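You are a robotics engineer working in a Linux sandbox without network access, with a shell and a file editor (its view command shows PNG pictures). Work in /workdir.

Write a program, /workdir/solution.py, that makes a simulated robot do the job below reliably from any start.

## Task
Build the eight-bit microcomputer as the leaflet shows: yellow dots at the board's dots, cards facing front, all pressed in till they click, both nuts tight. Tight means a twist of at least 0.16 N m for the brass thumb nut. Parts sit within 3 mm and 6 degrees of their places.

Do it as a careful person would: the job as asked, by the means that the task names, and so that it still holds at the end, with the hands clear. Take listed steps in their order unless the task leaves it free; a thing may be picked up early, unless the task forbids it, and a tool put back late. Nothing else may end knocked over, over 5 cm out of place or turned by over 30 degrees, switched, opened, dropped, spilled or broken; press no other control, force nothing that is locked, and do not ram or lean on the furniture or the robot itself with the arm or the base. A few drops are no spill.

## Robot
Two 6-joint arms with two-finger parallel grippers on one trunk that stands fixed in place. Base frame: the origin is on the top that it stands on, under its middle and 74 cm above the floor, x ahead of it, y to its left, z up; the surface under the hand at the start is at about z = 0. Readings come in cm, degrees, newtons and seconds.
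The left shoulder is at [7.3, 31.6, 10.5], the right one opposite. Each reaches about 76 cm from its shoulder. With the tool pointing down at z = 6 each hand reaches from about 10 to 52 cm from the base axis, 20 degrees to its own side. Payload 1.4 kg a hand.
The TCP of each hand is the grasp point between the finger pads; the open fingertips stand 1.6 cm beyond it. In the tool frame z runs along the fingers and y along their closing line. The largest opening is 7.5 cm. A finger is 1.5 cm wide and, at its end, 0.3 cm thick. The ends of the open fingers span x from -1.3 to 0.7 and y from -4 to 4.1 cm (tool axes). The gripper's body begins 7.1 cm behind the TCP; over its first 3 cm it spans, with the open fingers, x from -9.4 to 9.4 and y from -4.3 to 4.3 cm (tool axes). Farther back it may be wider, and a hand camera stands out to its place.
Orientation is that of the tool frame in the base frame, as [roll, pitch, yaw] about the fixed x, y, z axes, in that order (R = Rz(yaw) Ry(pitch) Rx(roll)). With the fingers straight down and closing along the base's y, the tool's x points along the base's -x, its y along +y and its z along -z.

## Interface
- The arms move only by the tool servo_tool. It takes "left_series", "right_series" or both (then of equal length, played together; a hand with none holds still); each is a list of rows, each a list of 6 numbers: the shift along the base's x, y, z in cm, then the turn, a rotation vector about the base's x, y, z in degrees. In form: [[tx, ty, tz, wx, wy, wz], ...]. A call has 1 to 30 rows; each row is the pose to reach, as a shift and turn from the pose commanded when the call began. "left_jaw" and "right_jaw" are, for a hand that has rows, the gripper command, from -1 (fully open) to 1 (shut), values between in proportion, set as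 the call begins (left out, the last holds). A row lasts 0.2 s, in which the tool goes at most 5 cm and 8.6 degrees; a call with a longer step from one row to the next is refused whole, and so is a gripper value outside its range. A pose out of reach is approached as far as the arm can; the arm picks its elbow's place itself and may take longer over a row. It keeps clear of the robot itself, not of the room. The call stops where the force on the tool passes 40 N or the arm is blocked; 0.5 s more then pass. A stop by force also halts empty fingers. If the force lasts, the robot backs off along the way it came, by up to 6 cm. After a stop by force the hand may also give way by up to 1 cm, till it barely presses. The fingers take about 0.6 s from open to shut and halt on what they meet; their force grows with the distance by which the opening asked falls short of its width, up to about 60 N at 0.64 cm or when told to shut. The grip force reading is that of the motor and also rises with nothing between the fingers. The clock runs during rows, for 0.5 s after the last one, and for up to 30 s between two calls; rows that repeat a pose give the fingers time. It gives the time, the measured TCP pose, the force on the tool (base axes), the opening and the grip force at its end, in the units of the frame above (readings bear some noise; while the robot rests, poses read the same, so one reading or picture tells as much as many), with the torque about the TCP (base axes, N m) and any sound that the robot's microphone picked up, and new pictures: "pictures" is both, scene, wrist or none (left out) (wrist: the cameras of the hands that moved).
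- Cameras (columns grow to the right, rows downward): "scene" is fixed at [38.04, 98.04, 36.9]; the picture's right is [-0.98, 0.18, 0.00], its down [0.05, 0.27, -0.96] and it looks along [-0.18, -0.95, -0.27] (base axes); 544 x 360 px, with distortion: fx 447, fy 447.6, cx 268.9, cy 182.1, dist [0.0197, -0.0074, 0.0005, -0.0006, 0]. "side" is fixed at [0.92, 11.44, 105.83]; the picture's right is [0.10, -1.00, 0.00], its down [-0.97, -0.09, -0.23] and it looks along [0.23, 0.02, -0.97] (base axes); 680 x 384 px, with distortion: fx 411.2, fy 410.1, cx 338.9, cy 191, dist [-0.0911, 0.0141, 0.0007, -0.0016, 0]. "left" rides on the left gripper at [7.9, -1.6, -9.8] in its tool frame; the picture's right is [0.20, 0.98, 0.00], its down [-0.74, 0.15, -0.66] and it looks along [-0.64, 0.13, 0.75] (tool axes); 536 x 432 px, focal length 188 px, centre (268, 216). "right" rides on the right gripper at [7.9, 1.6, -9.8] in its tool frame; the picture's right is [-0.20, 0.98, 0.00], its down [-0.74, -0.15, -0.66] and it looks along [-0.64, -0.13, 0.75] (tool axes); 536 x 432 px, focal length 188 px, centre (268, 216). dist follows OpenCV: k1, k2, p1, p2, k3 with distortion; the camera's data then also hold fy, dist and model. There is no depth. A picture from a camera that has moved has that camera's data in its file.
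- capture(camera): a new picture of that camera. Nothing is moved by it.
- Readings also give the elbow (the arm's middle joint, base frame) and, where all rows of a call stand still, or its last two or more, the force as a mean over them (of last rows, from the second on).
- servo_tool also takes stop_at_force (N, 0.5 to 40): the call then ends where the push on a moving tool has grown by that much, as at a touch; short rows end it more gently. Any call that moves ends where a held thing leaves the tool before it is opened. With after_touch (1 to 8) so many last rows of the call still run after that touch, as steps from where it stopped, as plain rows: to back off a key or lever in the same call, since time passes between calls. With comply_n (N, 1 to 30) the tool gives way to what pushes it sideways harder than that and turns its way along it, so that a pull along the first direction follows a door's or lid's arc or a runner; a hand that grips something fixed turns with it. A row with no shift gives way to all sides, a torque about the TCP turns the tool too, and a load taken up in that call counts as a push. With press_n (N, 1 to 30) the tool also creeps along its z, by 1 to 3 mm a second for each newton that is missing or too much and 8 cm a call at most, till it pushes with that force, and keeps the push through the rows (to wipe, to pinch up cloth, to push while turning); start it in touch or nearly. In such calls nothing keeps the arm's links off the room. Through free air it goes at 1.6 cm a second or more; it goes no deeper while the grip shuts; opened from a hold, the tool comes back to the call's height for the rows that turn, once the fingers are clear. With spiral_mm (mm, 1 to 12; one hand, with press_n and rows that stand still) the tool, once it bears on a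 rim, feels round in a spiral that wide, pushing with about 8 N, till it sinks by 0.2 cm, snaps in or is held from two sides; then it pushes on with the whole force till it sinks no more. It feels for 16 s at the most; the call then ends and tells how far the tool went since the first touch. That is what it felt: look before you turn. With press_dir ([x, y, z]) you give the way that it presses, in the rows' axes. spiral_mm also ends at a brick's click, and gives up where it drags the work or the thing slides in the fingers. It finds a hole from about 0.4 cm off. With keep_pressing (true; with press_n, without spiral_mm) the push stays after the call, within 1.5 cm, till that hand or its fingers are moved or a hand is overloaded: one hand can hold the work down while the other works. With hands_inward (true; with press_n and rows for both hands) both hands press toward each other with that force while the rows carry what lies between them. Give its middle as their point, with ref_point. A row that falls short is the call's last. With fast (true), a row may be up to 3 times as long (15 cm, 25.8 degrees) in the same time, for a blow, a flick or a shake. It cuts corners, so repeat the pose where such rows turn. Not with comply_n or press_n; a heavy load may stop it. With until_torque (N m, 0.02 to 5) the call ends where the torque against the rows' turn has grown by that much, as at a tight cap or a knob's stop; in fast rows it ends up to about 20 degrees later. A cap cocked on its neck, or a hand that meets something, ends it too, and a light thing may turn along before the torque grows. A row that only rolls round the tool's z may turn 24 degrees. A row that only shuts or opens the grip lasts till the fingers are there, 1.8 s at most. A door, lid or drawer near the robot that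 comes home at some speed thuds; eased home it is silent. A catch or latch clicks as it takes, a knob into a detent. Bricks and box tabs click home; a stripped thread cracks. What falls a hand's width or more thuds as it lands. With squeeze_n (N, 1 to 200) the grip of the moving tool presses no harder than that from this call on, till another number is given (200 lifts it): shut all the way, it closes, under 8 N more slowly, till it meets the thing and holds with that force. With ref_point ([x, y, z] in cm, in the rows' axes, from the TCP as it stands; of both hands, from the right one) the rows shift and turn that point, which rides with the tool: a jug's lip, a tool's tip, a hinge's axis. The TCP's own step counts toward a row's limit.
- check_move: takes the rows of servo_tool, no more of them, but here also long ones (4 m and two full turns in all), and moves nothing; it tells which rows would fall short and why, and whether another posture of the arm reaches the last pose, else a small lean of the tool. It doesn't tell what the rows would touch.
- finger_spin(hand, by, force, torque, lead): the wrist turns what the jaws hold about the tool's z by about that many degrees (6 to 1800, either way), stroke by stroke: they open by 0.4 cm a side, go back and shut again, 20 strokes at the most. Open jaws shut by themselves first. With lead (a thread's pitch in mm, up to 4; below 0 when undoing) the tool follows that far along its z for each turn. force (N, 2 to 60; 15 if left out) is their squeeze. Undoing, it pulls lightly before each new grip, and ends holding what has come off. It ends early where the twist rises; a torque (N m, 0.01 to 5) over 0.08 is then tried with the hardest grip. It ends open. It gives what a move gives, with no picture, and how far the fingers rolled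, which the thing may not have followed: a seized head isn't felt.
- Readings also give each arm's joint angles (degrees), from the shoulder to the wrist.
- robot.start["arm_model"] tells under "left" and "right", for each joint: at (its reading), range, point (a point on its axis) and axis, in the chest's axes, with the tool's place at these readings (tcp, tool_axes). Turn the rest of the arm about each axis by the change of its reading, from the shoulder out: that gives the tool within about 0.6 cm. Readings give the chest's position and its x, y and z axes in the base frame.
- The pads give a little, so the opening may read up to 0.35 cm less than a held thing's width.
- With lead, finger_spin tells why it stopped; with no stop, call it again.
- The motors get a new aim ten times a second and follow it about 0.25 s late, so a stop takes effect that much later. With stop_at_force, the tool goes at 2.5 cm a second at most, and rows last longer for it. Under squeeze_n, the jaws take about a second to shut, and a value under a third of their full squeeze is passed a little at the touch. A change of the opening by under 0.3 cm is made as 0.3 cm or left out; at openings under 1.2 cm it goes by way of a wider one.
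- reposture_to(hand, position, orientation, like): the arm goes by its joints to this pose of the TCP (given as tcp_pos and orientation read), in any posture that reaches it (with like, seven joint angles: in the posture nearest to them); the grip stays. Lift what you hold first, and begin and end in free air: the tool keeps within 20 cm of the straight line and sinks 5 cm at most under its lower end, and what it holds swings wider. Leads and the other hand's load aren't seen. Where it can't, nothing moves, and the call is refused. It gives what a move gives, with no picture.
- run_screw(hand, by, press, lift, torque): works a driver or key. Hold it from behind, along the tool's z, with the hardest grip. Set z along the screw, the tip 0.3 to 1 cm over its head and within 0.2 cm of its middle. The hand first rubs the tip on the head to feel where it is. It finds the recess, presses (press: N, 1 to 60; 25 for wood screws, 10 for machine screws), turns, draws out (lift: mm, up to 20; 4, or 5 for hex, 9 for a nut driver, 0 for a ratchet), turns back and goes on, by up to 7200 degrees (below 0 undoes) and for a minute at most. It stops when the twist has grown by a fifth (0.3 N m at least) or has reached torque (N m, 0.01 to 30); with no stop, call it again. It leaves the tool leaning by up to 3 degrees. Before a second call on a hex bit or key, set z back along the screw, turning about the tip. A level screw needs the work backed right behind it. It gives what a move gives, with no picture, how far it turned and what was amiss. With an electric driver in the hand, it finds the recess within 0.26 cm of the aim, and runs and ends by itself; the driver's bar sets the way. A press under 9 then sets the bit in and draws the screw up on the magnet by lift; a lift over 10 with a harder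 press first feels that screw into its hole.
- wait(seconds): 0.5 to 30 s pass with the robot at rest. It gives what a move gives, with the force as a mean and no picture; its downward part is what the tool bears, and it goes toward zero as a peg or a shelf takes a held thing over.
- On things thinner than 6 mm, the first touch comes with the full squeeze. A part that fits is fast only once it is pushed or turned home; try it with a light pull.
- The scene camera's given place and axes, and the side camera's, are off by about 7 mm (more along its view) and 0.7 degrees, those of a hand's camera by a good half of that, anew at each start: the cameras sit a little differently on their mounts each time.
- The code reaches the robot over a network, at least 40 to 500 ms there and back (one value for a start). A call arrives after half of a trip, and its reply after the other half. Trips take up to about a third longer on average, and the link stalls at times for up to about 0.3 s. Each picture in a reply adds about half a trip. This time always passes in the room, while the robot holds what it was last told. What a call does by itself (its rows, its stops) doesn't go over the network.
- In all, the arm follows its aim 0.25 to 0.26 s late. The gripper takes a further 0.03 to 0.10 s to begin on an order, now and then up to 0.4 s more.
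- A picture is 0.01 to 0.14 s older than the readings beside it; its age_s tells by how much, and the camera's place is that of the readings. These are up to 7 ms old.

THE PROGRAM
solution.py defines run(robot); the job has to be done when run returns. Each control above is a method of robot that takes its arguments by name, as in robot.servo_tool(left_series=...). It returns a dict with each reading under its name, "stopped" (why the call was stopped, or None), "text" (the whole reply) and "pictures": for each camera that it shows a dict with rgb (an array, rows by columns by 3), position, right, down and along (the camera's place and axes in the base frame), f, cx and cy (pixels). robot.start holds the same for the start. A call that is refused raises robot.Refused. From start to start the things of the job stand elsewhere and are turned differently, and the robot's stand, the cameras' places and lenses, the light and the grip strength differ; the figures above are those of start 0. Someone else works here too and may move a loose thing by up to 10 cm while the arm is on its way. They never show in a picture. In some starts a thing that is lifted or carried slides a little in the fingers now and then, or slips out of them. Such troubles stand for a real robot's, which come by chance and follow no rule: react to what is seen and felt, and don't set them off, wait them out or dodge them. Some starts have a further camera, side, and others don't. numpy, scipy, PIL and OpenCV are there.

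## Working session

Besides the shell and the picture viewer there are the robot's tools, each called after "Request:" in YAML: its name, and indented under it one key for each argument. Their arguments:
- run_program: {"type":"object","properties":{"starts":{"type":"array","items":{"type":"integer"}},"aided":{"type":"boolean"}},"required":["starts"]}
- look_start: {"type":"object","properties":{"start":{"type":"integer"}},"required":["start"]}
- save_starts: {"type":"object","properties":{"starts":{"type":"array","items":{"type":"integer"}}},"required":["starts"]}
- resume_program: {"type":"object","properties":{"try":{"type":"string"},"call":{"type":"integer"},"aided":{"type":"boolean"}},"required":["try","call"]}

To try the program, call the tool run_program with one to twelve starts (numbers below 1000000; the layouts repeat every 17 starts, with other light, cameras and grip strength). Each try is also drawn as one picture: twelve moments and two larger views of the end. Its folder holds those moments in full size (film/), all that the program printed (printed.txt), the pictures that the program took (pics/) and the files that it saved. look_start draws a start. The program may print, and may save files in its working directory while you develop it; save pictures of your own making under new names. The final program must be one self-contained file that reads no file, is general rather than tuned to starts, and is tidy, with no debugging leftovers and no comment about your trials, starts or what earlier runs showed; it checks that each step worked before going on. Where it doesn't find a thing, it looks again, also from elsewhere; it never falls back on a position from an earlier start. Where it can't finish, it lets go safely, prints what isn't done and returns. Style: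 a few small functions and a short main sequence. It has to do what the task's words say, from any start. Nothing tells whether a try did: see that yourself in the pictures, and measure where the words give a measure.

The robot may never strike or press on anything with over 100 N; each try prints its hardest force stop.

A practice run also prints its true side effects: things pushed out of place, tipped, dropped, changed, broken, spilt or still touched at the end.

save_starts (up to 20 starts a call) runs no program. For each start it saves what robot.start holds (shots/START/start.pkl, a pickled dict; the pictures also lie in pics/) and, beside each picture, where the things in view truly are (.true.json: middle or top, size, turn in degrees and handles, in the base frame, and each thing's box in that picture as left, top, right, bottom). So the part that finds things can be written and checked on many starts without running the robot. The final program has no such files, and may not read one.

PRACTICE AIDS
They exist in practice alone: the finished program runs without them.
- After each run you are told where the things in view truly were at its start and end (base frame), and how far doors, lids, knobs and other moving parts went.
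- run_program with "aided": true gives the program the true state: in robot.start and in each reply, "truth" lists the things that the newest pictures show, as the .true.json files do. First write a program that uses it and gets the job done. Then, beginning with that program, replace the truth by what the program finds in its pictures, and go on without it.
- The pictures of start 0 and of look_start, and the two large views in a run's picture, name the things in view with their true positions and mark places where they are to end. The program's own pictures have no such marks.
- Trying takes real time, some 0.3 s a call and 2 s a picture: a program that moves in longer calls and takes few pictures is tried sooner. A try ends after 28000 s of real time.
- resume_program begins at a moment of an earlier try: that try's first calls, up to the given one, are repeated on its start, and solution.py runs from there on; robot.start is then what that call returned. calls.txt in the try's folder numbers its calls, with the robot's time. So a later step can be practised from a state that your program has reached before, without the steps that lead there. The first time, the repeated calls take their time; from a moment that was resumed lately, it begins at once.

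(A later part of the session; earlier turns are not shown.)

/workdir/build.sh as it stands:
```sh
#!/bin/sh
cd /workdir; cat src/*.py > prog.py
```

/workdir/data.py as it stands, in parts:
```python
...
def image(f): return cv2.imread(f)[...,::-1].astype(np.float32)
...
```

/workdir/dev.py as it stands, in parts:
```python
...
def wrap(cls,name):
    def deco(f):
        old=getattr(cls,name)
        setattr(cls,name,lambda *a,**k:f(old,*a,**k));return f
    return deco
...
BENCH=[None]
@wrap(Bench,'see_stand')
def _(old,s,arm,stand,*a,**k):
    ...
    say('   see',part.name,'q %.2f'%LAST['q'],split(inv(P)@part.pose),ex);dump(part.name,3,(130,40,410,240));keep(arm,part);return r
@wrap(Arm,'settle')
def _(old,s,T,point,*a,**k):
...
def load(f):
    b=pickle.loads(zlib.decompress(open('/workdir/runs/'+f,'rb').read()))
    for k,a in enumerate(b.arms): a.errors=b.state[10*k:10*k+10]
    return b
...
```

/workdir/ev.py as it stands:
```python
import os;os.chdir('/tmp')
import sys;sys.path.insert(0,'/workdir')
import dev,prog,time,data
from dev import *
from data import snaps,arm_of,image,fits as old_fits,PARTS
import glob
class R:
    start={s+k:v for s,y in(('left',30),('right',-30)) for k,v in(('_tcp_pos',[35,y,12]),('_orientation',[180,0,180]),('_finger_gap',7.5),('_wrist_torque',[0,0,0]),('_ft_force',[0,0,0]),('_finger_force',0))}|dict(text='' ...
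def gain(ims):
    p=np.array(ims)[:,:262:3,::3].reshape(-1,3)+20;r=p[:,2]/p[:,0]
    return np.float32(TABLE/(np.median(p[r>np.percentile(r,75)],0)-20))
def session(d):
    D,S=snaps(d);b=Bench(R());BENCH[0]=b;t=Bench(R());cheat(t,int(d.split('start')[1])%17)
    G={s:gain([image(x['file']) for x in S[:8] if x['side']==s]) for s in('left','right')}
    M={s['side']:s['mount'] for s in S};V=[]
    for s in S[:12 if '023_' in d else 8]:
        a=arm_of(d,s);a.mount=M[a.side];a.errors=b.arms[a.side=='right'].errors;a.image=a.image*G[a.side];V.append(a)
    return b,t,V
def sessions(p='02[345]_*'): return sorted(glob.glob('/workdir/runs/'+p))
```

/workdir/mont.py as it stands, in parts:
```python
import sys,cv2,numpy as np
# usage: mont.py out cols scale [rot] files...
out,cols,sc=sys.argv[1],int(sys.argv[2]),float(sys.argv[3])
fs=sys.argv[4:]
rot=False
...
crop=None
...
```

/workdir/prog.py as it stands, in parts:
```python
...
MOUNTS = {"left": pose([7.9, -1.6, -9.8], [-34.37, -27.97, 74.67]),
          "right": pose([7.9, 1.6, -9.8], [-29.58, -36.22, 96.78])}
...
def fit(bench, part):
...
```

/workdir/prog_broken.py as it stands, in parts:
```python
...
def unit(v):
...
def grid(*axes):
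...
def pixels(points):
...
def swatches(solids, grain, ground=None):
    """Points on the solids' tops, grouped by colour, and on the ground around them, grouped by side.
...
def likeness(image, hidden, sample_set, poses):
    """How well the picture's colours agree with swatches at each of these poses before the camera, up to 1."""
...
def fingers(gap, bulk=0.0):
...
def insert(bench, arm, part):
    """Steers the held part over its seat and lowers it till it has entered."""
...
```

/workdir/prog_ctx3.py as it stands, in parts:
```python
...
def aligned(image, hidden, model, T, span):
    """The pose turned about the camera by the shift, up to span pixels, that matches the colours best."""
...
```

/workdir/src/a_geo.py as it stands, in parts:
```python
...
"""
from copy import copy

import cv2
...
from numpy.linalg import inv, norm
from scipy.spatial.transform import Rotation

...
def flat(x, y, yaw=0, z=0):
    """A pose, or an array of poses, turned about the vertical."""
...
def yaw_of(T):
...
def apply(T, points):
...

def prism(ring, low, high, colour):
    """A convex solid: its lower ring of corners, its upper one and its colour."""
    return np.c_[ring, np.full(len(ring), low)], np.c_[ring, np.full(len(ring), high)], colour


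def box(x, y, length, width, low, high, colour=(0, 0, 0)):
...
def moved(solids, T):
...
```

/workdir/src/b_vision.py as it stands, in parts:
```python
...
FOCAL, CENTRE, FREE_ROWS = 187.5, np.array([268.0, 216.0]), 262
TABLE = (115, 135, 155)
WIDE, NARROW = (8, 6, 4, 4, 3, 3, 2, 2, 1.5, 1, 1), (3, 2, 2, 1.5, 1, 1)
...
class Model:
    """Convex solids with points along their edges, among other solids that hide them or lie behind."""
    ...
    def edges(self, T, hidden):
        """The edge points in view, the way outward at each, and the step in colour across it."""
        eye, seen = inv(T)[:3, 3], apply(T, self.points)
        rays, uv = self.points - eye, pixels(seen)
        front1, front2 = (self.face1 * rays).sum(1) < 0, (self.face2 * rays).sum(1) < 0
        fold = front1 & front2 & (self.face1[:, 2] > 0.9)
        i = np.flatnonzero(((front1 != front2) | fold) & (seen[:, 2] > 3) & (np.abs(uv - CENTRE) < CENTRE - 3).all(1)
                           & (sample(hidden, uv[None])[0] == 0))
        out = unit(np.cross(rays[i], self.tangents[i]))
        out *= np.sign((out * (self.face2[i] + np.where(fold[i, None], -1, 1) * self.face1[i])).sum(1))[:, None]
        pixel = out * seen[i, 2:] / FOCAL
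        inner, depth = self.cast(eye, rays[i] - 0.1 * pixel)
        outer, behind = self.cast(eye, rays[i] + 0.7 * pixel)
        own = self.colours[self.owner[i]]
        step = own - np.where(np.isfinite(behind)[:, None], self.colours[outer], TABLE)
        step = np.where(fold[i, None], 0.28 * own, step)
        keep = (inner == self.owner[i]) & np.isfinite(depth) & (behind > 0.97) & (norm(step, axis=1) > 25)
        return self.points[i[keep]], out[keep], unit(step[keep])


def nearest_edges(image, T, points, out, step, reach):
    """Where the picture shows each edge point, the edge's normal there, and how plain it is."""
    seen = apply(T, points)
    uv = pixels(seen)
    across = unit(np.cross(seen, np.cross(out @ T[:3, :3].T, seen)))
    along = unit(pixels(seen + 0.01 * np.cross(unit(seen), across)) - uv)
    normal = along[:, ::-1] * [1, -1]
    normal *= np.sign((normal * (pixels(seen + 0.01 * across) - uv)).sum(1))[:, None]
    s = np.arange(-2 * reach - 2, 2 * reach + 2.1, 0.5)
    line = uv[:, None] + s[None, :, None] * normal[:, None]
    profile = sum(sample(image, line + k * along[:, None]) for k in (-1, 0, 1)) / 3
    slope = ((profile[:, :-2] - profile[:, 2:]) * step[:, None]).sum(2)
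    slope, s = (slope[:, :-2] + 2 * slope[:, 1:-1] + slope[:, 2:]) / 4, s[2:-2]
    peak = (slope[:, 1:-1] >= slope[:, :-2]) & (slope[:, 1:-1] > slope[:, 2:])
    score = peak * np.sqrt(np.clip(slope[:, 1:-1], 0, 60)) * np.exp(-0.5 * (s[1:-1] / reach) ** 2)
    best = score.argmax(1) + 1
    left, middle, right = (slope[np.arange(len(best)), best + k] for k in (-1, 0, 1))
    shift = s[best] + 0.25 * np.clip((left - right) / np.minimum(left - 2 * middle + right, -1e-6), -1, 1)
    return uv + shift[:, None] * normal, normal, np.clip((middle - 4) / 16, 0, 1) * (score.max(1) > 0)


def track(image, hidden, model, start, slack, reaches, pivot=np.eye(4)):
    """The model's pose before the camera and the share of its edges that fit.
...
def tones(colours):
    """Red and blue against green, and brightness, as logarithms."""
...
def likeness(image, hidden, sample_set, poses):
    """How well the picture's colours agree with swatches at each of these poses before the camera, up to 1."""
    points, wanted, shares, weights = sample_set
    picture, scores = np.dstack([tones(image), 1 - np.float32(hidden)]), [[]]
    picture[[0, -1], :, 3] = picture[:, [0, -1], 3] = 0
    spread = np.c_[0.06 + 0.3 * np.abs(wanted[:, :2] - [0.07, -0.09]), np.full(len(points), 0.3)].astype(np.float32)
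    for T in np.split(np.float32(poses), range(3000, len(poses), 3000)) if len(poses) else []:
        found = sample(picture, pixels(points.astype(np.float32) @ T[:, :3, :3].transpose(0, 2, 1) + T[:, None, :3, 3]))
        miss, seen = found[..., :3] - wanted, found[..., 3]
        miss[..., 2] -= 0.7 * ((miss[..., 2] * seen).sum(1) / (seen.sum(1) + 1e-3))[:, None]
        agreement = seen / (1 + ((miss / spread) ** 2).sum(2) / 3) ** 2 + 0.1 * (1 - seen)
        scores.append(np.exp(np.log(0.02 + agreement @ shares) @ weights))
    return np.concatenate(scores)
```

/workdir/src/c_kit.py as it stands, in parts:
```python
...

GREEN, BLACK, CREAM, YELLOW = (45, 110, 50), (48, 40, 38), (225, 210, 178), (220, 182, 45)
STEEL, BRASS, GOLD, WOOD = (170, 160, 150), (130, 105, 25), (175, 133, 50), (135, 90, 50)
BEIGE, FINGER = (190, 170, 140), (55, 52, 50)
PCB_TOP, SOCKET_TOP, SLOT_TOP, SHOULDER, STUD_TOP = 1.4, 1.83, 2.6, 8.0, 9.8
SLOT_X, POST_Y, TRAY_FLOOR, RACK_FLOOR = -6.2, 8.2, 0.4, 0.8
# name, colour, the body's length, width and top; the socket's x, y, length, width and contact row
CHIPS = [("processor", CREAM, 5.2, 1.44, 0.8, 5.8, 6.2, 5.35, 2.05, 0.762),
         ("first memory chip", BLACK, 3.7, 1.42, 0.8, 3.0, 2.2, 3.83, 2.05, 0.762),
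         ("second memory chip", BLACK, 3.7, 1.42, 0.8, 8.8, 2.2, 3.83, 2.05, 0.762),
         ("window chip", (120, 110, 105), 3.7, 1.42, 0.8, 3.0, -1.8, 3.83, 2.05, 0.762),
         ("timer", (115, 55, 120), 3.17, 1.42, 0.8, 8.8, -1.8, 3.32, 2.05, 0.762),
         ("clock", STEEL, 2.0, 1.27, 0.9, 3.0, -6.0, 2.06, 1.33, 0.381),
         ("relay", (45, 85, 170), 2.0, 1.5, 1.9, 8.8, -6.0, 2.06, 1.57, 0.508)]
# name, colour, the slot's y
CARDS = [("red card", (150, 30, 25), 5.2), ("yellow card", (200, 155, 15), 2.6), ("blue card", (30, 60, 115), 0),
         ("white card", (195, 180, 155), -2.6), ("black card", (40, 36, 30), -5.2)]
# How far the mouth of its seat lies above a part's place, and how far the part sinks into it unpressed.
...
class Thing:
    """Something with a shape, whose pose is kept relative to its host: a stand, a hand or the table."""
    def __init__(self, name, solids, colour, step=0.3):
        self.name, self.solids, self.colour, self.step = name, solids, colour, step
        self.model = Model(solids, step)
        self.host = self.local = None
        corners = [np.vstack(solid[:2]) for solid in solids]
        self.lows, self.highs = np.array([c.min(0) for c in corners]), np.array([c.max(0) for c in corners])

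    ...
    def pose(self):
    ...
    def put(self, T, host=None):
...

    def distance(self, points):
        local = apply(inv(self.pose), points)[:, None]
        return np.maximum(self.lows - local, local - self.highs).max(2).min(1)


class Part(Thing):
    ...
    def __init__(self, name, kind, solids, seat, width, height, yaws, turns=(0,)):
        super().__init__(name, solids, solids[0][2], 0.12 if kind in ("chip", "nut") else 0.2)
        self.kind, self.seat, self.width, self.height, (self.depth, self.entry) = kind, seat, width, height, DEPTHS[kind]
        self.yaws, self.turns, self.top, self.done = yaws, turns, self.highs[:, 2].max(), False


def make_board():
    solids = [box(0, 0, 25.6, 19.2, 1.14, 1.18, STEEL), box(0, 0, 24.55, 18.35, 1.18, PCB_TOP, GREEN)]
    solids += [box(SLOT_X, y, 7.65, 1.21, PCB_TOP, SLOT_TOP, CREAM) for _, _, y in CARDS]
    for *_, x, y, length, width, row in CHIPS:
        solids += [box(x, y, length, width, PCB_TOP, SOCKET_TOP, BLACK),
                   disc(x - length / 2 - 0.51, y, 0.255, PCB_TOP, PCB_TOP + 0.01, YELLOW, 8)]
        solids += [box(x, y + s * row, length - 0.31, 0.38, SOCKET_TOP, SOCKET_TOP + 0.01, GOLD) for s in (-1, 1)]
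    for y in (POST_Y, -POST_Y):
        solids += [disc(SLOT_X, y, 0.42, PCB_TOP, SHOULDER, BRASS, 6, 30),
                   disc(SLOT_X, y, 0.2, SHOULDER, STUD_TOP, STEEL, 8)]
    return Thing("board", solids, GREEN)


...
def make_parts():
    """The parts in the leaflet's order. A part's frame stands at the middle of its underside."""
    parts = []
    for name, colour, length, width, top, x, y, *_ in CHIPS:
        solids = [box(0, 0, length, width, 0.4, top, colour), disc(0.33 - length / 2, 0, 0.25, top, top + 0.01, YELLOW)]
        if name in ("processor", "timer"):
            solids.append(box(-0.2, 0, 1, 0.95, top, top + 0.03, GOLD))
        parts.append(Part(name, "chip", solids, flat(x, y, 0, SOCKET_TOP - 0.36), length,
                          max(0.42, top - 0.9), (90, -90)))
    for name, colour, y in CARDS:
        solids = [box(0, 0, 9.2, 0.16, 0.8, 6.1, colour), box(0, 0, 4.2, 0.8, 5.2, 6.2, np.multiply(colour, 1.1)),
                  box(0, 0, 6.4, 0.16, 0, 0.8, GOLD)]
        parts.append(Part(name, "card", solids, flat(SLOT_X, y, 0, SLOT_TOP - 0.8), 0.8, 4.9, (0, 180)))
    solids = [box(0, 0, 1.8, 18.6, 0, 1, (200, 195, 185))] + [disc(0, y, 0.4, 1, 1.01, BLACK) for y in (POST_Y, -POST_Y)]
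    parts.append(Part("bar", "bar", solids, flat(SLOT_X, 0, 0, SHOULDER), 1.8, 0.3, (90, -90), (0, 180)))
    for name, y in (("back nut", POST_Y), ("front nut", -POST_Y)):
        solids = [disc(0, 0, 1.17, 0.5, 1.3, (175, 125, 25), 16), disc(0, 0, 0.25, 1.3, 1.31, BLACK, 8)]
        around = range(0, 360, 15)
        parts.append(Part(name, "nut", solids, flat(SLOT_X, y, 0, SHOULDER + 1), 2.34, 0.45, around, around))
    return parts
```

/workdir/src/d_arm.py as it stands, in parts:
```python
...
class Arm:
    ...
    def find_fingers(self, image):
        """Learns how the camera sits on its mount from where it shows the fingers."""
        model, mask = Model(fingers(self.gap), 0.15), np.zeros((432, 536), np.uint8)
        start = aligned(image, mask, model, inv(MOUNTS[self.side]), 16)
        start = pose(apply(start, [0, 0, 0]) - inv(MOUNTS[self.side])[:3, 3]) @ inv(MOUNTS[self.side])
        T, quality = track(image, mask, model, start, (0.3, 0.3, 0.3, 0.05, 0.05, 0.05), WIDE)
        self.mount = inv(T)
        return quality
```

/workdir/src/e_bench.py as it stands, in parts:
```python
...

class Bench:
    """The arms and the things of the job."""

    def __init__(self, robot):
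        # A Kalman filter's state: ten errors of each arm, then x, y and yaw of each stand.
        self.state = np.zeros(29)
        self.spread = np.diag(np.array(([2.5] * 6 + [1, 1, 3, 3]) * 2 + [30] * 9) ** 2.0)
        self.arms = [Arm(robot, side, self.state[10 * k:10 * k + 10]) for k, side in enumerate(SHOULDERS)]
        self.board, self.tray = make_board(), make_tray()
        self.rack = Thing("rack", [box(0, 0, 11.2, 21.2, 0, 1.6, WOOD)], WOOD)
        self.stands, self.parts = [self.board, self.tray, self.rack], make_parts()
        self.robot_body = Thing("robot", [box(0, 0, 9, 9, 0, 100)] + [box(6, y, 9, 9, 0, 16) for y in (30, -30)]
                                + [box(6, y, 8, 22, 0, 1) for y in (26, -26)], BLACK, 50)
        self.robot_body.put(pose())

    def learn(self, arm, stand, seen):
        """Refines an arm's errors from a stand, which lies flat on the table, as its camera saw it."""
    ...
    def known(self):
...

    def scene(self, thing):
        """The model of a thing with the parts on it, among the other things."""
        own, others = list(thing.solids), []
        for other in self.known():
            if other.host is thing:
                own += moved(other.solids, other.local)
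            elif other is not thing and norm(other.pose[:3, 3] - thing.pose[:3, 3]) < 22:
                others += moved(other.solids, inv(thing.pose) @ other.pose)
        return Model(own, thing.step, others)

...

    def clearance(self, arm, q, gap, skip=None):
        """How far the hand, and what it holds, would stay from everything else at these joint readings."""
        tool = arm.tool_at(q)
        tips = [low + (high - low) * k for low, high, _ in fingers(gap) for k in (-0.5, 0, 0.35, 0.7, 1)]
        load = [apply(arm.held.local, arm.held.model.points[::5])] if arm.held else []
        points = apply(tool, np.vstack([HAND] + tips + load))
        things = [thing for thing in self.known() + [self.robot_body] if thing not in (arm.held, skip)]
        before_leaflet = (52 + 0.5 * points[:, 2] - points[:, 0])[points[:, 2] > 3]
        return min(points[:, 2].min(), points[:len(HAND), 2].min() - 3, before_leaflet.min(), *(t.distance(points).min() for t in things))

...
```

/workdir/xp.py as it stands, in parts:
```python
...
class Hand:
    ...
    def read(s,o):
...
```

```bash
cd /workdir
python - <<'E'
import re
def sub(f,a,b,n=1):
    s=open(f).read();assert a in s,(f,a);open(f,'w').write(s.replace(a,b,n))
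f='src/b_vision.py'
sub(f,'''        own = self.colours[self.owner[i]]
        step = own - np.where(np.isfinite(behind)[:, None], self.colours[outer], TABLE)
        step = np.where(fold[i, None], 0.28 * own, step)
        keep = (inner == self.owner[i]) & np.isfinite(depth) & (behind > 0.97) & (norm(step, axis=1) > 25)
        return self.points[i[keep]], out[keep], unit(step[keep])
''','''        own = self.colours[self.owner[i]] * np.where(front1[i] & (self.face1[i, 2] > 0.9), 1, SHADE)[:, None]
        beyond = np.where(np.isfinite(behind)[:, None], self.colours[outer], TABLE)
        step = own - np.where(fold[i, None], SHADE * own, beyond)
        shiny = (own[:, 0] < 0) | (beyond[:, 0] < 0)
        keep = (inner == self.owner[i]) & np.isfinite(depth) & (behind > 0.97) & ((norm(step, axis=1) > 25) | shiny)
        return self.points[i[keep]], out[keep], (unit(step) * ~shiny[:, None])[keep]
''')
sub(f,'''TABLE = (115, 135, 155)''','''TABLE, SHADE = (115, 135, 155), 0.7''')
sub(f,'''    slope = ((profile[:, :-2] - profile[:, 2:]) * step[:, None]).sum(2)
''','''    change = (profile[:, :-2] - profile[:, 2:]) * 140 / (40 + profile.mean((1, 2)))[:, None, None]
    slope = np.where(step.any(1)[:, None], (change * step[:, None]).sum(2), norm(change, axis=2) - 2)
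''')
f='src/c_kit.py'
s=open(f).read()
a=s.index('GREEN, BLACK');b=s.index('PCB_TOP, SOCKET_TOP')
s=s[:a]+'''GREEN, BLACK, IVORY, YELLOW = (44, 83, 51), (50, 45, 40), (165, 152, 127), (207, 180, 70)
STEEL, BRASS, GOLD, WOOD = (135, 133, 130), (125, 90, 30), (170, 130, 65), (115, 80, 52)
BEIGE, FINGER, SHINY = (178, 163, 146), (55, 52, 50), (-1, -1, -1)
'''+s[b:]
for x,y in (('"processor", CREAM','"processor", (202, 187, 159)'),('(120, 110, 105)','(122, 114, 112)'),('(115, 55, 120)','(111, 65, 100)'),('"clock", STEEL','"clock", SHINY'),('(45, 85, 170)','(43, 66, 120)'),
  ('(150, 30, 25)','(110, 40, 36)'),('(200, 155, 15)','(160, 122, 31)'),('(30, 60, 115)','(44, 57, 90)'),('(195, 180, 155)','(150, 135, 120)'),('(40, 36, 30)','(41, 37, 34)'),('SLOT_TOP, CREAM','SLOT_TOP, IVORY'),('(200, 195, 185)','SHINY'),('(175, 125, 25)','BRASS'),('np.multiply(colour, 1.1)','colour')):
    assert x in s,x;s=s.replace(x,y)
open(f,'w').write(s)
E
grep -n "SHINY" src/c_kit.py
```

```text
5:BEIGE, FINGER, SHINY = (178, 163, 146), (55, 52, 50), (-1, -1, -1)
14:         ("clock", SHINY, 2.0, 1.27, 0.9, 3.0, -6.0, 2.06, 1.33, 0.381),
95:    solids = [box(0, 0, 1.8, 18.6, 0, 1, SHINY)] + [disc(0, y, 0.4, 1, 1.01, BLACK) for y in (POST_Y, -POST_Y)]
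```

```bash
cd /workdir; python - <<'E'
def sub(f,a,b,n=1):
    s=open(f).read();assert a in s,(f,a);open(f,'w').write(s.replace(a,b,n))
f='src/b_vision.py'
sub(f,'TABLE, SHADE = (115, 135, 155), 0.7','''TABLE, SHADE = (115, 135, 155), 0.7
SILVER = (155, 145, 137)  # mirrors the room, so it may look lighter or darker than what is beside it''')
sub(f,'''        shiny = (own[:, 0] < 0) | (beyond[:, 0] < 0)
''','''        shiny = (self.colours[self.owner[i]] == SILVER).all(1) | (beyond == SILVER).all(1)
''')
sub(f,'''    spread = np.c_[0.06 + 0.3 * np.abs(wanted[:, :2] - [0.07, -0.09]), np.full(len(points), 0.3)].astype(np.float32)
''','''    shiny = norm(wanted - tones(SILVER), axis=1) < 0.001
    spread = np.float32(np.c_[0.06 + 0.3 * np.abs(wanted[:, :2] - [0.07, -0.09]), 0.3 + 0.4 * shiny])
''')
s=open(f).read()
s+='''

def promising(scores, poses, model, count, apart):
    """The best-scoring poses, no two of which put the model's corners within that distance of each other."""
    corners = np.c_[grid(*np.c_[model.points.min(0), model.points.max(0)][:2], [0]), np.ones(4)]
    order = np.argsort(-scores)[:3000]
    marks, chosen = poses[order, :3] @ corners.T, []
    while len(order) and len(chosen) < count:
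        chosen.append(order[0])
        far = norm(marks - marks[0], axis=1).max(1) > apart
        order, marks = order[far], marks[far]
    return chosen
'''
open(f,'w').write(s)
f='src/c_kit.py'
sub(f,'BEIGE, FINGER, SHINY = (178, 163, 146), (55, 52, 50), (-1, -1, -1)','BEIGE, FINGER = (178, 163, 146), (55, 52, 50)')
sub(f,'SHINY','SILVER',9)
E
./build.sh; cat > /tmp/f.py <<'E'
import sys;sys.path.insert(0,'/workdir')
from ev import *
for d in sessions()[int(sys.argv[1])::2]:
    b,t,V=session(d);out=[]
    for side in('left','right'):
        W=[v for v in V[:8] if v.side==side];im=np.mean([v.image for v in W],0);mask=np.zeros((432,536),np.uint8);gap=W[0].gap
        model=Model(fingers(gap),.15);M=inv(MOUNTS[side])
        F=[track(im,mask,model,M@pose([x,y,0]),(.3,.3,.3,.05,.05,.05),WIDE) for x,y in grid([-.6,0,.6],[-.6,0,.6])]
        T,q=max(F,key=lambda f:f[1]);out.append('%.2f %s old %s n=%d'%(q,inv(T)[:3,3]-MOUNTS[side][:3,3],W[0].mount[:3,3]-MOUNTS[side][:3,3],sum(norm(f[0][:3,3]-T[:3,3])<.1 for f in F)))
    print(d[-2:],*out,flush=True)
E
export OMP_NUM_THREADS=1; python /tmp/f.py 0 & python /tmp/f.py 1; wait
```

```text
17 0.33 [ 0.59 -0.06 -0.52] old [ 0.58 -0.06 -0.5 ] n=7 0.38 [-0.57 -0.25  0.71] old [-0.57 -0.25  0.71] n=7
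19 0.35 [-0.8   0.03  0.69] old [-0.8   0.03  0.68] n=5 0.36 [-0.05 -0.33  0.41] old [-0.04 -0.33  0.41] n=6
20 0.40 [-0.02 -0.47  0.1 ] old [-0.02 -0.47  0.1 ] n=6 0.39 [ 0.43 -0.12 -0.56] old [ 0.42 -0.12 -0.56] n=4
22 0.34 [ 0.09 -0.1   0.55] old [ 0.08 -0.1   0.56] n=8 0.36 [ 0.29 -0.26  0.14] old [ 0.28 -0.26  0.15] n=6
23 0.40 [0.1  0.22 0.12] old [0.09 0.22 0.12] n=9 0.39 [ 0.39  0.72 -0.6 ] old [ 0.38  0.72 -0.59] n=3
24 0.38 [ 0.55 -0.03 -0.01] old [ 0.54 -0.03 -0.  ] n=8 0.39 [0.28 0.06 0.2 ] old [0.29 0.06 0.2 ] n=8
25 0.36 [-0.05  0.17  0.13] old [-0.04  0.17  0.13] n=9 0.39 [-0.16 -0.49  0.54] old [-0.15 -0.49  0.54] n=6
26 0.38 [ 0.28 -0.27 -0.15] old [ 0.27 -0.27 -0.15] n=7 0.39 [ 0.17  0.04 -0.49] old [ 0.16  0.04 -0.49] n=7
30 0.36 [-0.69 -0.28  0.5 ] old [-0.69 -0.28  0.49] n=6 0.38 [ 0.56  0.46 -0.7 ] old [ 0.55  0.46 -0.69] n=4
29 0.39 [-0.1  -0.13 -0.42] old [-0.1  -0.13 -0.43] n=5 0.38 [-0.07 -0.2  -0.04] old [-0.07 -0.2  -0.04] n=4
35 0.40 [-0.2   0.43  0.26] old [-0.2   0.43  0.25] n=8 0.35 [ 0.17 -0.25  0.47] old [ 0.17 -0.25  0.48] n=8
34 0.37 [0.61 0.15 0.03] old [0.61 0.15 0.05] n=4 0.36 [0.01 0.51 0.44] old [0.02 0.51 0.45] n=5
37 0.34 [-0.55 -0.08  0.66] old [-0.55 -0.08  0.65] n=6 0.38 [-0.58 -0.02  0.87] old [-0.57 -0.02  0.87] n=5
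36 0.38 [ 0.34  0.17 -0.35] old [ 0.33  0.17 -0.36] n=9 0.33 [-0.55 -0.36  0.72] old [-0.55 -0.36  0.71] n=5
39 0.37 [-0.55 -0.29  0.72] old [-0.56 -0.29  0.71] n=6 0.36 [-0.54 -0.32  0.61] old [-0.54 -0.32  0.6 ] n=6
38 0.37 [ 0.51 -0.33 -0.39] old [ 0.5  -0.33 -0.38] n=5 0.35 [ 0.4   0.27 -0.09] old [0. 0. 0.] n=6
52 0.38 [0.03 0.29 0.5 ] old [0.04 0.29 0.5 ] n=9 0.38 [ 0.57  0.2  -0.43] old [0. 0. 0.] n=5
51 0.36 [-0.04 -0.41  0.56] old [-0.04 -0.41  0.56] n=6 0.38 [ 0.35  0.21 -0.46] old [0. 0. 0.] n=5
54 0.37 [ 0.64  0.35 -0.75] old [0. 0. 0.] n=5 0.39 [-0.16 -0.22 -0.16] old [-0.15 -0.22 -0.16] n=6
53 0.39 [-0.27 -0.08  0.68] old [-0.27 -0.08  0.68] n=7 0.36 [-0.06  0.12  0.86] old [-0.05  0.12  0.87] n=6
```

```bash
cd /workdir; cat runs/023_start17/solution.py; python - <<'E'
import json,glob,pickle,numpy as np
print({(round(json.load(open(f))['f'],1) if 'f' in json.load(open(f)) else str(list(json.load(open(f))))) for f in glob.glob('shots/*/pics/*left.json')+glob.glob('shots/*/pics/*right.json')})
L=pickle.load(open('layouts.pkl','rb'))
for k in range(17):
    print(k,[round(t['yaw']) for t in L[k] if 'card' in t['name']],[round(t['yaw']) for t in L[k] if any(n in t['name'] for n in('chip','relay','clock'))])
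E
python mont.py v/m.jpg 4 0.8 rot crop=0,0,536,262 $(ls runs/023_start19/pics/*.png | grep -v /000_ | sort -t/ -k4 -n | tail -12)
```

```text
import sys; sys.path.insert(0,'/workdir')
from dev import *
def run(robot):
  try:
    b=Bench(robot);BENCH[0]=b
    for a in b.arms: a.resync();a.follow(b.rise(a,a.read,15.5))
    V={a:look_around(b,a) for a in b.arms[::-1]}
    for a in b.arms:
        q=a.find_fingers(np.mean([v.image for v in V[a]],0));say('mount',a.side,'%.2f'%q,split(a.mount@inv(MOUNTS[a.side])));dump('fingers'+a.side)
    cheat(b,layout(robot))
    for T in [b.rack.pose@flat(0,y) for y in(-5,5)]+[b.tray.pose@flat(0,y) for y in(-7,7)]:
        a=min(b.arms,key=lambda a:norm(T[:2,3]-SHOULDERS[a.side][:2]));d=T[:2,3]-SHOULDERS[a.side][:2]
        look_from(b,a,np.degrees(np.arctan2(d[1],d[0])),np.clip(norm(d),20,38),13)
  except Exception: say(traceback.format_exc());print('crash')
  finally: finish()
{187.5}
0 [-75, -75, -75, -75, -75] [-89, -89, -89, -89, -89, -89, -89]
1 [-102, -102, -102, -102, -102] [-90, -90, -90, -90, -90, -90, -90]
2 [-86, -86, -86, -86, -86] [-93, -93, -93, -93, -93, -93, -93]
3 [-82, -82, -82, -82, -82] [-95, -95, -95, -95, -95, -95, -95]
4 [-82, -82, -82, -82, -82] [-88, -88, -88, -88, -88, -88, -88]
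5 [-108, -108, -108, -108, -108] [-90, -90, -90, -90, -90, -90, -90]
6 [-110, -110, -110, -110, -110] [-77, -77, -77, -77, -77, -77, -77]
7 [-78, -78, -78, -78, -78] [-89, -89, -89, -89, -89, -89, -89]
8 [-61, -61, -61, -61, -61] [-90, -90, -90, -90, -90, -90, -90]
9 [-74, -74, -74, -74, -74] [-83, -83, -83, -83, -83, -83, -83]
10 [-75, -75, -75, -75, -75] [-86, -86, -86, -86, -86, -86, -86]
11 [-76, -76, -76, -76, -76] [-88, -88, -88, -88, -88, -88, -88]
12 [-75, -75, -75, -75, -75] [-93, -93, -93, -93, -93, -93, -93]
13 [-73, -73, -73, -73, -73] [-92, -92, -92, -92, -92, -92, -92]
14 [-117, -117, -117, -117, -117] [-93, -93, -93, -93, -93, -93, -93]
15 [-76, -76, -76, -76, -76] [-96, -96, -96, -96, -96, -96, -96]
16 [-94, -94, -94, -94, -94] [-83, -83, -83, -83, -83, -83, -83]
```

View /workdir/v/m.jpg

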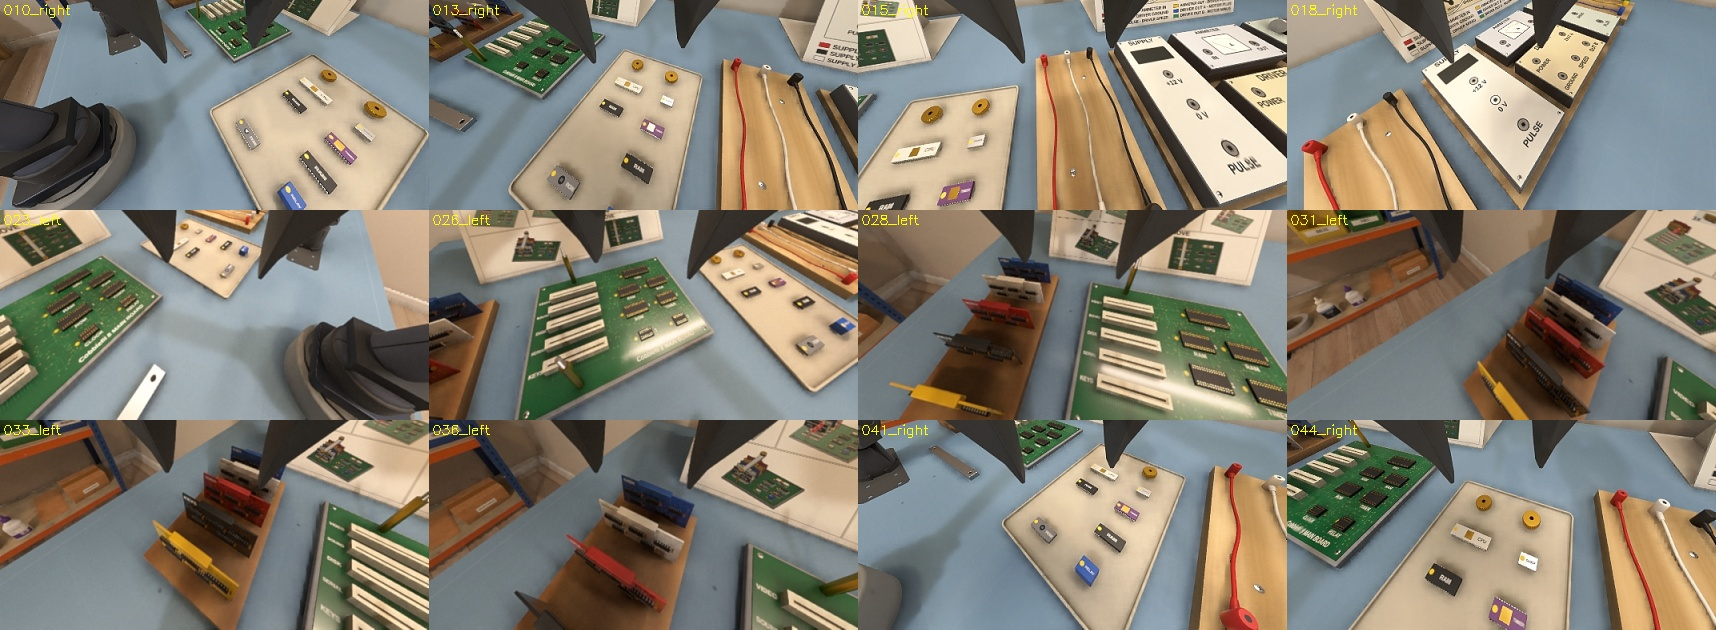

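```bash
cd /workdir; python - <<'E'
def sub(f,a,b,n=1):
    s=open(f).read();assert a in s,(f,a);open(f,'w').write(s.replace(a,b,n))
def between(f,a,b,new):
    s=open(f).read();i=s.index(a);j=s.index(b,i);open(f,'w').write(s[:i]+new+s[j:])
f='src/a_geo.py'
sub(f,'from copy import copy\n','from collections import namedtuple\nfrom copy import copy\n')
sub(f,'from scipy.spatial','from scipy.optimize import linear_sum_assignment\nfrom scipy.spatial')
sub(f,'''def prism(''','''def steps(reach, step):
    return step * np.arange(-round(reach / step), round(reach / step) + 1)


def around(T, reach, step, turns=(0,)):
    """Poses beside T, within reach of it either way and turned about the vertical."""
    x, y, yaw = grid(steps(reach, step), steps(reach, step), turns).T
    return flat(T[0, 3] + x, T[1, 3] + y, yaw) @ flat(-T[0, 3], -T[1, 3]) @ T


def prism(''')
f='src/c_kit.py'
sub(f,'''        self.model = Model(solids, step)
''','''        self.model, self.looks = Model(solids, step), {}
''')
sub(f,'''    def distance(self, points):''','''    def swatches(self, ground):
        if ground not in self.looks:
            self.looks[ground] = swatches(self.solids, 2 * self.step, ground)
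        return self.looks[ground]

    def distance(self, points):''')
sub(f,'0.12 if kind in','0.1 if kind in')
f='src/d_arm.py'
between(f,'''        start = aligned(''','''        self.mount = inv(T)''','''        fits = [track(image, mask, model, inv(self.mount) @ flat(x, y), (0.3, 0.3, 0.3, 0.05, 0.05, 0.05), WIDE)
                for x, y in grid(steps(0.6, 0.6), steps(0.6, 0.6))]
        T, quality = max(fits, key=lambda fit: fit[1])
''')
f='src/e_bench.py'
sub(f,'box(0, 0, 9, 9, 0, 100)] + [box(6, y, 9, 9, 0, 16)','box(0, 0, 11, 11, 0, 100)] + [box(6, y, 16, 16, 0, 15)')
sub(f,'''

class Bench:''','''Fit = namedtuple("Fit", "worth quality pose")


def best(fits):
    return max(fits, key=lambda fit: fit.worth, default=Fit(0, 0, None))


class Bench:''')
between(f,'    def scene(','    def clearance(','''    def scene(self, thing, T):
        """The model of a thing at T with the parts on it, among the other things."""
        own, others = list(thing.solids), []
        for other in self.known():
            if other.host is thing:
                own += moved(other.solids, other.local)
            elif other is not thing and norm(other.pose[:3, 3] - T[:3, 3]) < 22:
                others += moved(other.solids, inv(T) @ other.pose)
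        return Model(own, thing.step, others)

    def sight(self, arm, thing, places, slack, tries=1, ground=TABLE, reaches=WIDE, pivot=np.eye(4)):
        """Fits of a thing to the arm's picture, from those of the places where its colours agree best."""
        hidden = arm.hidden(moved(arm.held.solids, arm.held.local) if arm.held not in (None, thing) else [])
        poses, colours, fits = inv(arm.camera) @ places, thing.swatches(ground), []
        for k in promising(likeness(arm.image, hidden, colours, poses), places, thing.model, tries, 4 * thing.step):
            T, quality = track(arm.image, hidden, self.scene(thing, places[k]), poses[k], slack, reaches, pivot)
            fits.append(Fit(likeness(arm.image, hidden, colours, [T])[0] * quality ** 0.5, quality, arm.camera @ T))
        return fits

''')
E
./build.sh; python - <<'E'
s=open('/workdir/dev.py').read()
a=s.index("@wrap(Bench,'see_stand')");b=s.index("@wrap(Arm,'settle')")
open('/workdir/dev_ctx4.py','w').write(s)
open('/workdir/dev.py','w').write(s[:a]+s[b:])
E
cat > /tmp/a.py <<'E'
import sys;sys.path.insert(0,'/workdir')
from ev import *
def in_view(v,P,far=42):
    c=apply(inv(v.camera),P[:,:3,3]);return P[(np.abs(pixels(c)-[268,130])<[268,150]).all(1)&(norm(c,axis=1)<far)&(c[:,2]>5)]
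full_rack=lambda t:Thing('rack',t.rack.solids,WOOD)
for d in sessions()[int(sys.argv[1])::2]:
    b,t,V=session(d);out=[];t0=time.time();V=V[:8]
    for n,th,tr,step,full,dy in (('board',b.board,t.board,1.2,360,8),('tray',b.tray,t.tray,1.5,180,8),('rack',b.rack,t.rack,1.2,180,8),('bar',b.parts[12],t.parts[12],.8,180,5)):
        P=flat(*grid(np.arange(5,56,step),np.arange(-45,66,step),np.arange(0,full,dy)).T);tr=tr.pose;F=[]
        if n=='rack':
            for k,c in enumerate(b.parts[7:12]):
                c.solids=[(l,h,SILVER) for l,h,_ in c.solids];c.host=th;c.local=pose([0,4.2*(k-2),.8],[0,0,0])
            th.put(flat(500,0))
        for v in V:
            for f in b.sight(v,th,in_view(v,P),(2,2,1.5,3,3,5) if n=='board' else (2,2,1,1.5,1.5,5),2):
                W=f.pose;F.append((f.worth,f.quality,norm(W[:2,3]-tr[:2,3]),norm(W[:2,3]-tr[:2,3])<(4 if n=='board' else 7) and abs((yaw_of(W)-yaw_of(tr)+full/2)%full-full/2)<12,v,W))
        g=max([r for r in F if r[3]],default=[0]*5,key=lambda r:r[0]);w=max([r for r in F if not r[3]],default=[0]*5,key=lambda r:r[0])
        out.append('%s %s/%s%s'%(n,np.array(g[:3]),np.array(w[:3]),' XX' if w[0]>g[0] else ''))
        if g[0]>0:
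            th.put(g[5])
            if n=='board':
                for r in [r for r in sorted(F,key=lambda r:-r[0]) if r[3] and r[0]>.6*g[0]][:1]: b.learn(r[4],th,inv(r[4].camera)@r[5]);th.put(flat(*b.state[20:23]))
    print(d[-2:],*out,'%.0fs'%(time.time()-t0),flush=True)
E
export OMP_NUM_THREADS=1; python /tmp/a.py 0 & python /tmp/a.py 1; wait
```

```text
19 board [0.3  0.53 0.46]/[ 0.11  0.17 29.01] tray [0.5  0.59 0.27]/[ 0.27  0.2  12.05] rack [0.14 0.2  2.72]/[ 0.12  0.17 72.35] bar [0 0 0]/[ 0.12  0.09 23.28] XX 16s
17 board [0.29 0.46 0.96]/[0.09 0.14 3.85] tray [0.4  0.39 0.88]/[0.35 0.3  7.59] rack [0 0 0]/[0.11 0.08 1.78] XX bar [0.45 0.53 2.19]/[ 0.1   0.09 77.54] 17s
22 board [0.24 0.57 0.84]/[ 0.09  0.13 25.26] tray [0.55 0.52 0.91]/[ 0.23  0.2  12.21] rack [0.13 0.09 0.82]/[0.12 0.08 0.79] bar [0 0 0]/[ 0.13  0.13 34.03] XX 16s
20 board [0.28 0.54 0.97]/[0.07 0.08 4.62] tray [0.52 0.54 0.53]/[ 0.13  0.13 11.52] rack [0.2  0.31 5.05]/[0.09 0.06 5.34] bar [0.31 0.87 0.8 ]/[ 0.1   0.09 36.29] 16s
23 board [0.24 0.59 0.42]/[ 0.13  0.18 26.52] tray [0.43 0.44 0.92]/[ 0.24  0.16 12.35] rack [0.29 0.4  0.52]/[0.11 0.05 3.97] bar [0.5  0.47 0.9 ]/[ 0.15  0.14 31.03] 15s
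24 board [0.32 0.57 0.35]/[0.12 0.23 5.06] tray [0.52 0.57 4.19]/[0.15 0.05 1.31] rack [0.32 0.44 1.42]/[ 0.11  0.12 77.07] bar [0.45 0.59 2.3 ]/[ 0.2   0.22 73.09] 16s
25 board [0.28 0.49 2.14]/[0.1  0.12 4.68] tray [0.53 0.6  1.46]/[0.11 0.05 7.34] rack [0 0 0]/[0.13 0.09 3.17] XX bar [0.37 0.46 1.96]/[ 0.12  0.15 68.09] 16s
26 board [0.35 0.56 0.69]/[ 0.08  0.15 27.79] tray [0.44 0.62 0.31]/[0.33 0.32 7.93] rack [0 0 0]/[0.11 0.11 4.79] XX bar [0.5  0.61 0.65]/[ 0.14  0.17 32.87] 16s
29 board [0.3  0.52 0.28]/[ 0.06  0.1  27.74] tray [0 0 0]/[ 0.17  0.43 30.33] XX rack [0 0 0]/[0.11 0.09 2.77] XX bar [0 0 0]/[ 0.18  0.42 32.  ] XX 16s
30 board [0.29 0.6  0.98]/[ 0.08  0.14 26.7 ] tray [0.42 0.64 0.29]/[ 0.18  0.14 12.35] rack [0 0 0]/[0.12 0.12 7.41] XX bar [0.37 0.67 0.63]/[ 0.16  0.44 42.56] 16s
34 board [0.33 0.56 0.8 ]/[0.07 0.07 3.28] tray [0.46 0.68 0.43]/[0.28 0.27 8.34] rack [0.26 0.44 0.74]/[0.11 0.07 4.04] bar [0.46 0.71 2.22]/[ 0.09  0.07 43.91] 15s
35 board [0.29 0.41 0.49]/[0.06 0.06 2.87] tray [0.45 0.37 1.1 ]/[0.14 0.14 7.07] rack [0.14 0.13 2.76]/[ 0.07  0.05 79.99] bar [0.28 0.58 0.77]/[ 0.1   0.06 38.66] 15s
36 board [0.3 0.5 0.3]/[ 0.1   0.16 29.  ] tray [0.46 0.6  0.26]/[0.15 0.05 2.29] rack [0.25 0.39 0.79]/[ 0.13  0.17 72.39] bar [0.27 0.7  0.63]/[ 0.11  0.07 31.19] 15s
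37 board [0.28 0.57 1.95]/[0.08 0.1  4.33] tray [0.52 0.56 1.26]/[0.29 0.43 5.8 ] rack [0.17 0.19 2.41]/[0.1  0.1  3.28] bar [0 0 0]/[ 0.15  0.19 38.82] XX 15s
38 board [0.07 0.11 1.7 ]/[ 0.1   0.12 25.32] XX tray [0.55 0.51 1.84]/[ 0.36  0.36 11.05] rack [0 0 0]/[ 0.14  0.18 73.98] XX bar [0.39 0.6  4.19]/[ 0.2   0.91 26.12] 16s
39 board [0.18 0.33 0.9 ]/[ 0.1   0.12 21.5 ] tray [0.48 0.49 1.7 ]/[0.19 0.23 9.16] rack [0.13 0.09 0.64]/[0.14 0.1  0.64] XX bar [0 0 0]/[ 0.17  0.33 43.53] XX 15s
51 board [0.34 0.55 0.83]/[0.07 0.07 1.83] tray [0.46 0.71 0.87]/[0.36 0.31 7.7 ] rack [0 0 0]/[0.11 0.07 2.43] XX bar [0.5  0.63 2.14]/[ 0.11  0.14 78.53] 16s
52 board [0.33 0.55 0.72]/[ 0.05  0.08 47.47] tray [0.51 0.49 1.55]/[0.12 0.09 9.94] rack [0.16 0.25 4.29]/[0.08 0.09 4.46] bar [0.25 0.52 0.51]/[ 0.1   0.08 42.36] 16s
53 board [0.34 0.56 0.25]/[ 0.09  0.13 29.21] tray [0.5  0.58 0.12]/[ 0.27  0.21 12.34] rack [0.19 0.59 1.44]/[0.11 0.1  2.54] bar [0 0 0]/[ 0.21  0.23 71.4 ] XX 16s
54 board [0.29 0.55 2.21]/[0.07 0.06 0.41] tray [0.53 0.52 0.96]/[ 0.14  0.15 10.4 ] rack [0 0 0]/[0.1  0.08 4.64] XX bar [0.38 0.66 1.74]/[ 0.19  0.37 33.08] 16s
```

```bash
cd /workdir; cat > /tmp/b.py <<'E'
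import sys;sys.path.insert(0,'/workdir')
from ev import *
ims=[]
for n,ks in (('38',(4,5,6,7)),('29',(0,1,2,5)),('22',(5,6,7,4)),('37',(5,6,7,4)),('30',(5,6,7,4))):
    d=sessions('02[345]_start'+n)[0];b,t,V=session(d)
    for k in ks:
        im=np.clip(V[k].image[:262][::-1,::-1,::-1],0,255).astype(np.uint8).copy();cv2.putText(im,'%s %d'%(n,k),(3,12),0,.5,(0,255,255));ims.append(cv2.resize(im,None,fx=.8,fy=.8,interpolation=cv2.INTER_AREA))
cv2.imwrite('/workdir/v/m.jpg',np.vstack([np.hstack(ims[i:i+4]) for i in range(0,len(ims),4)]),[1,90])
E
python /tmp/b.py
```

```text
(no output)
```

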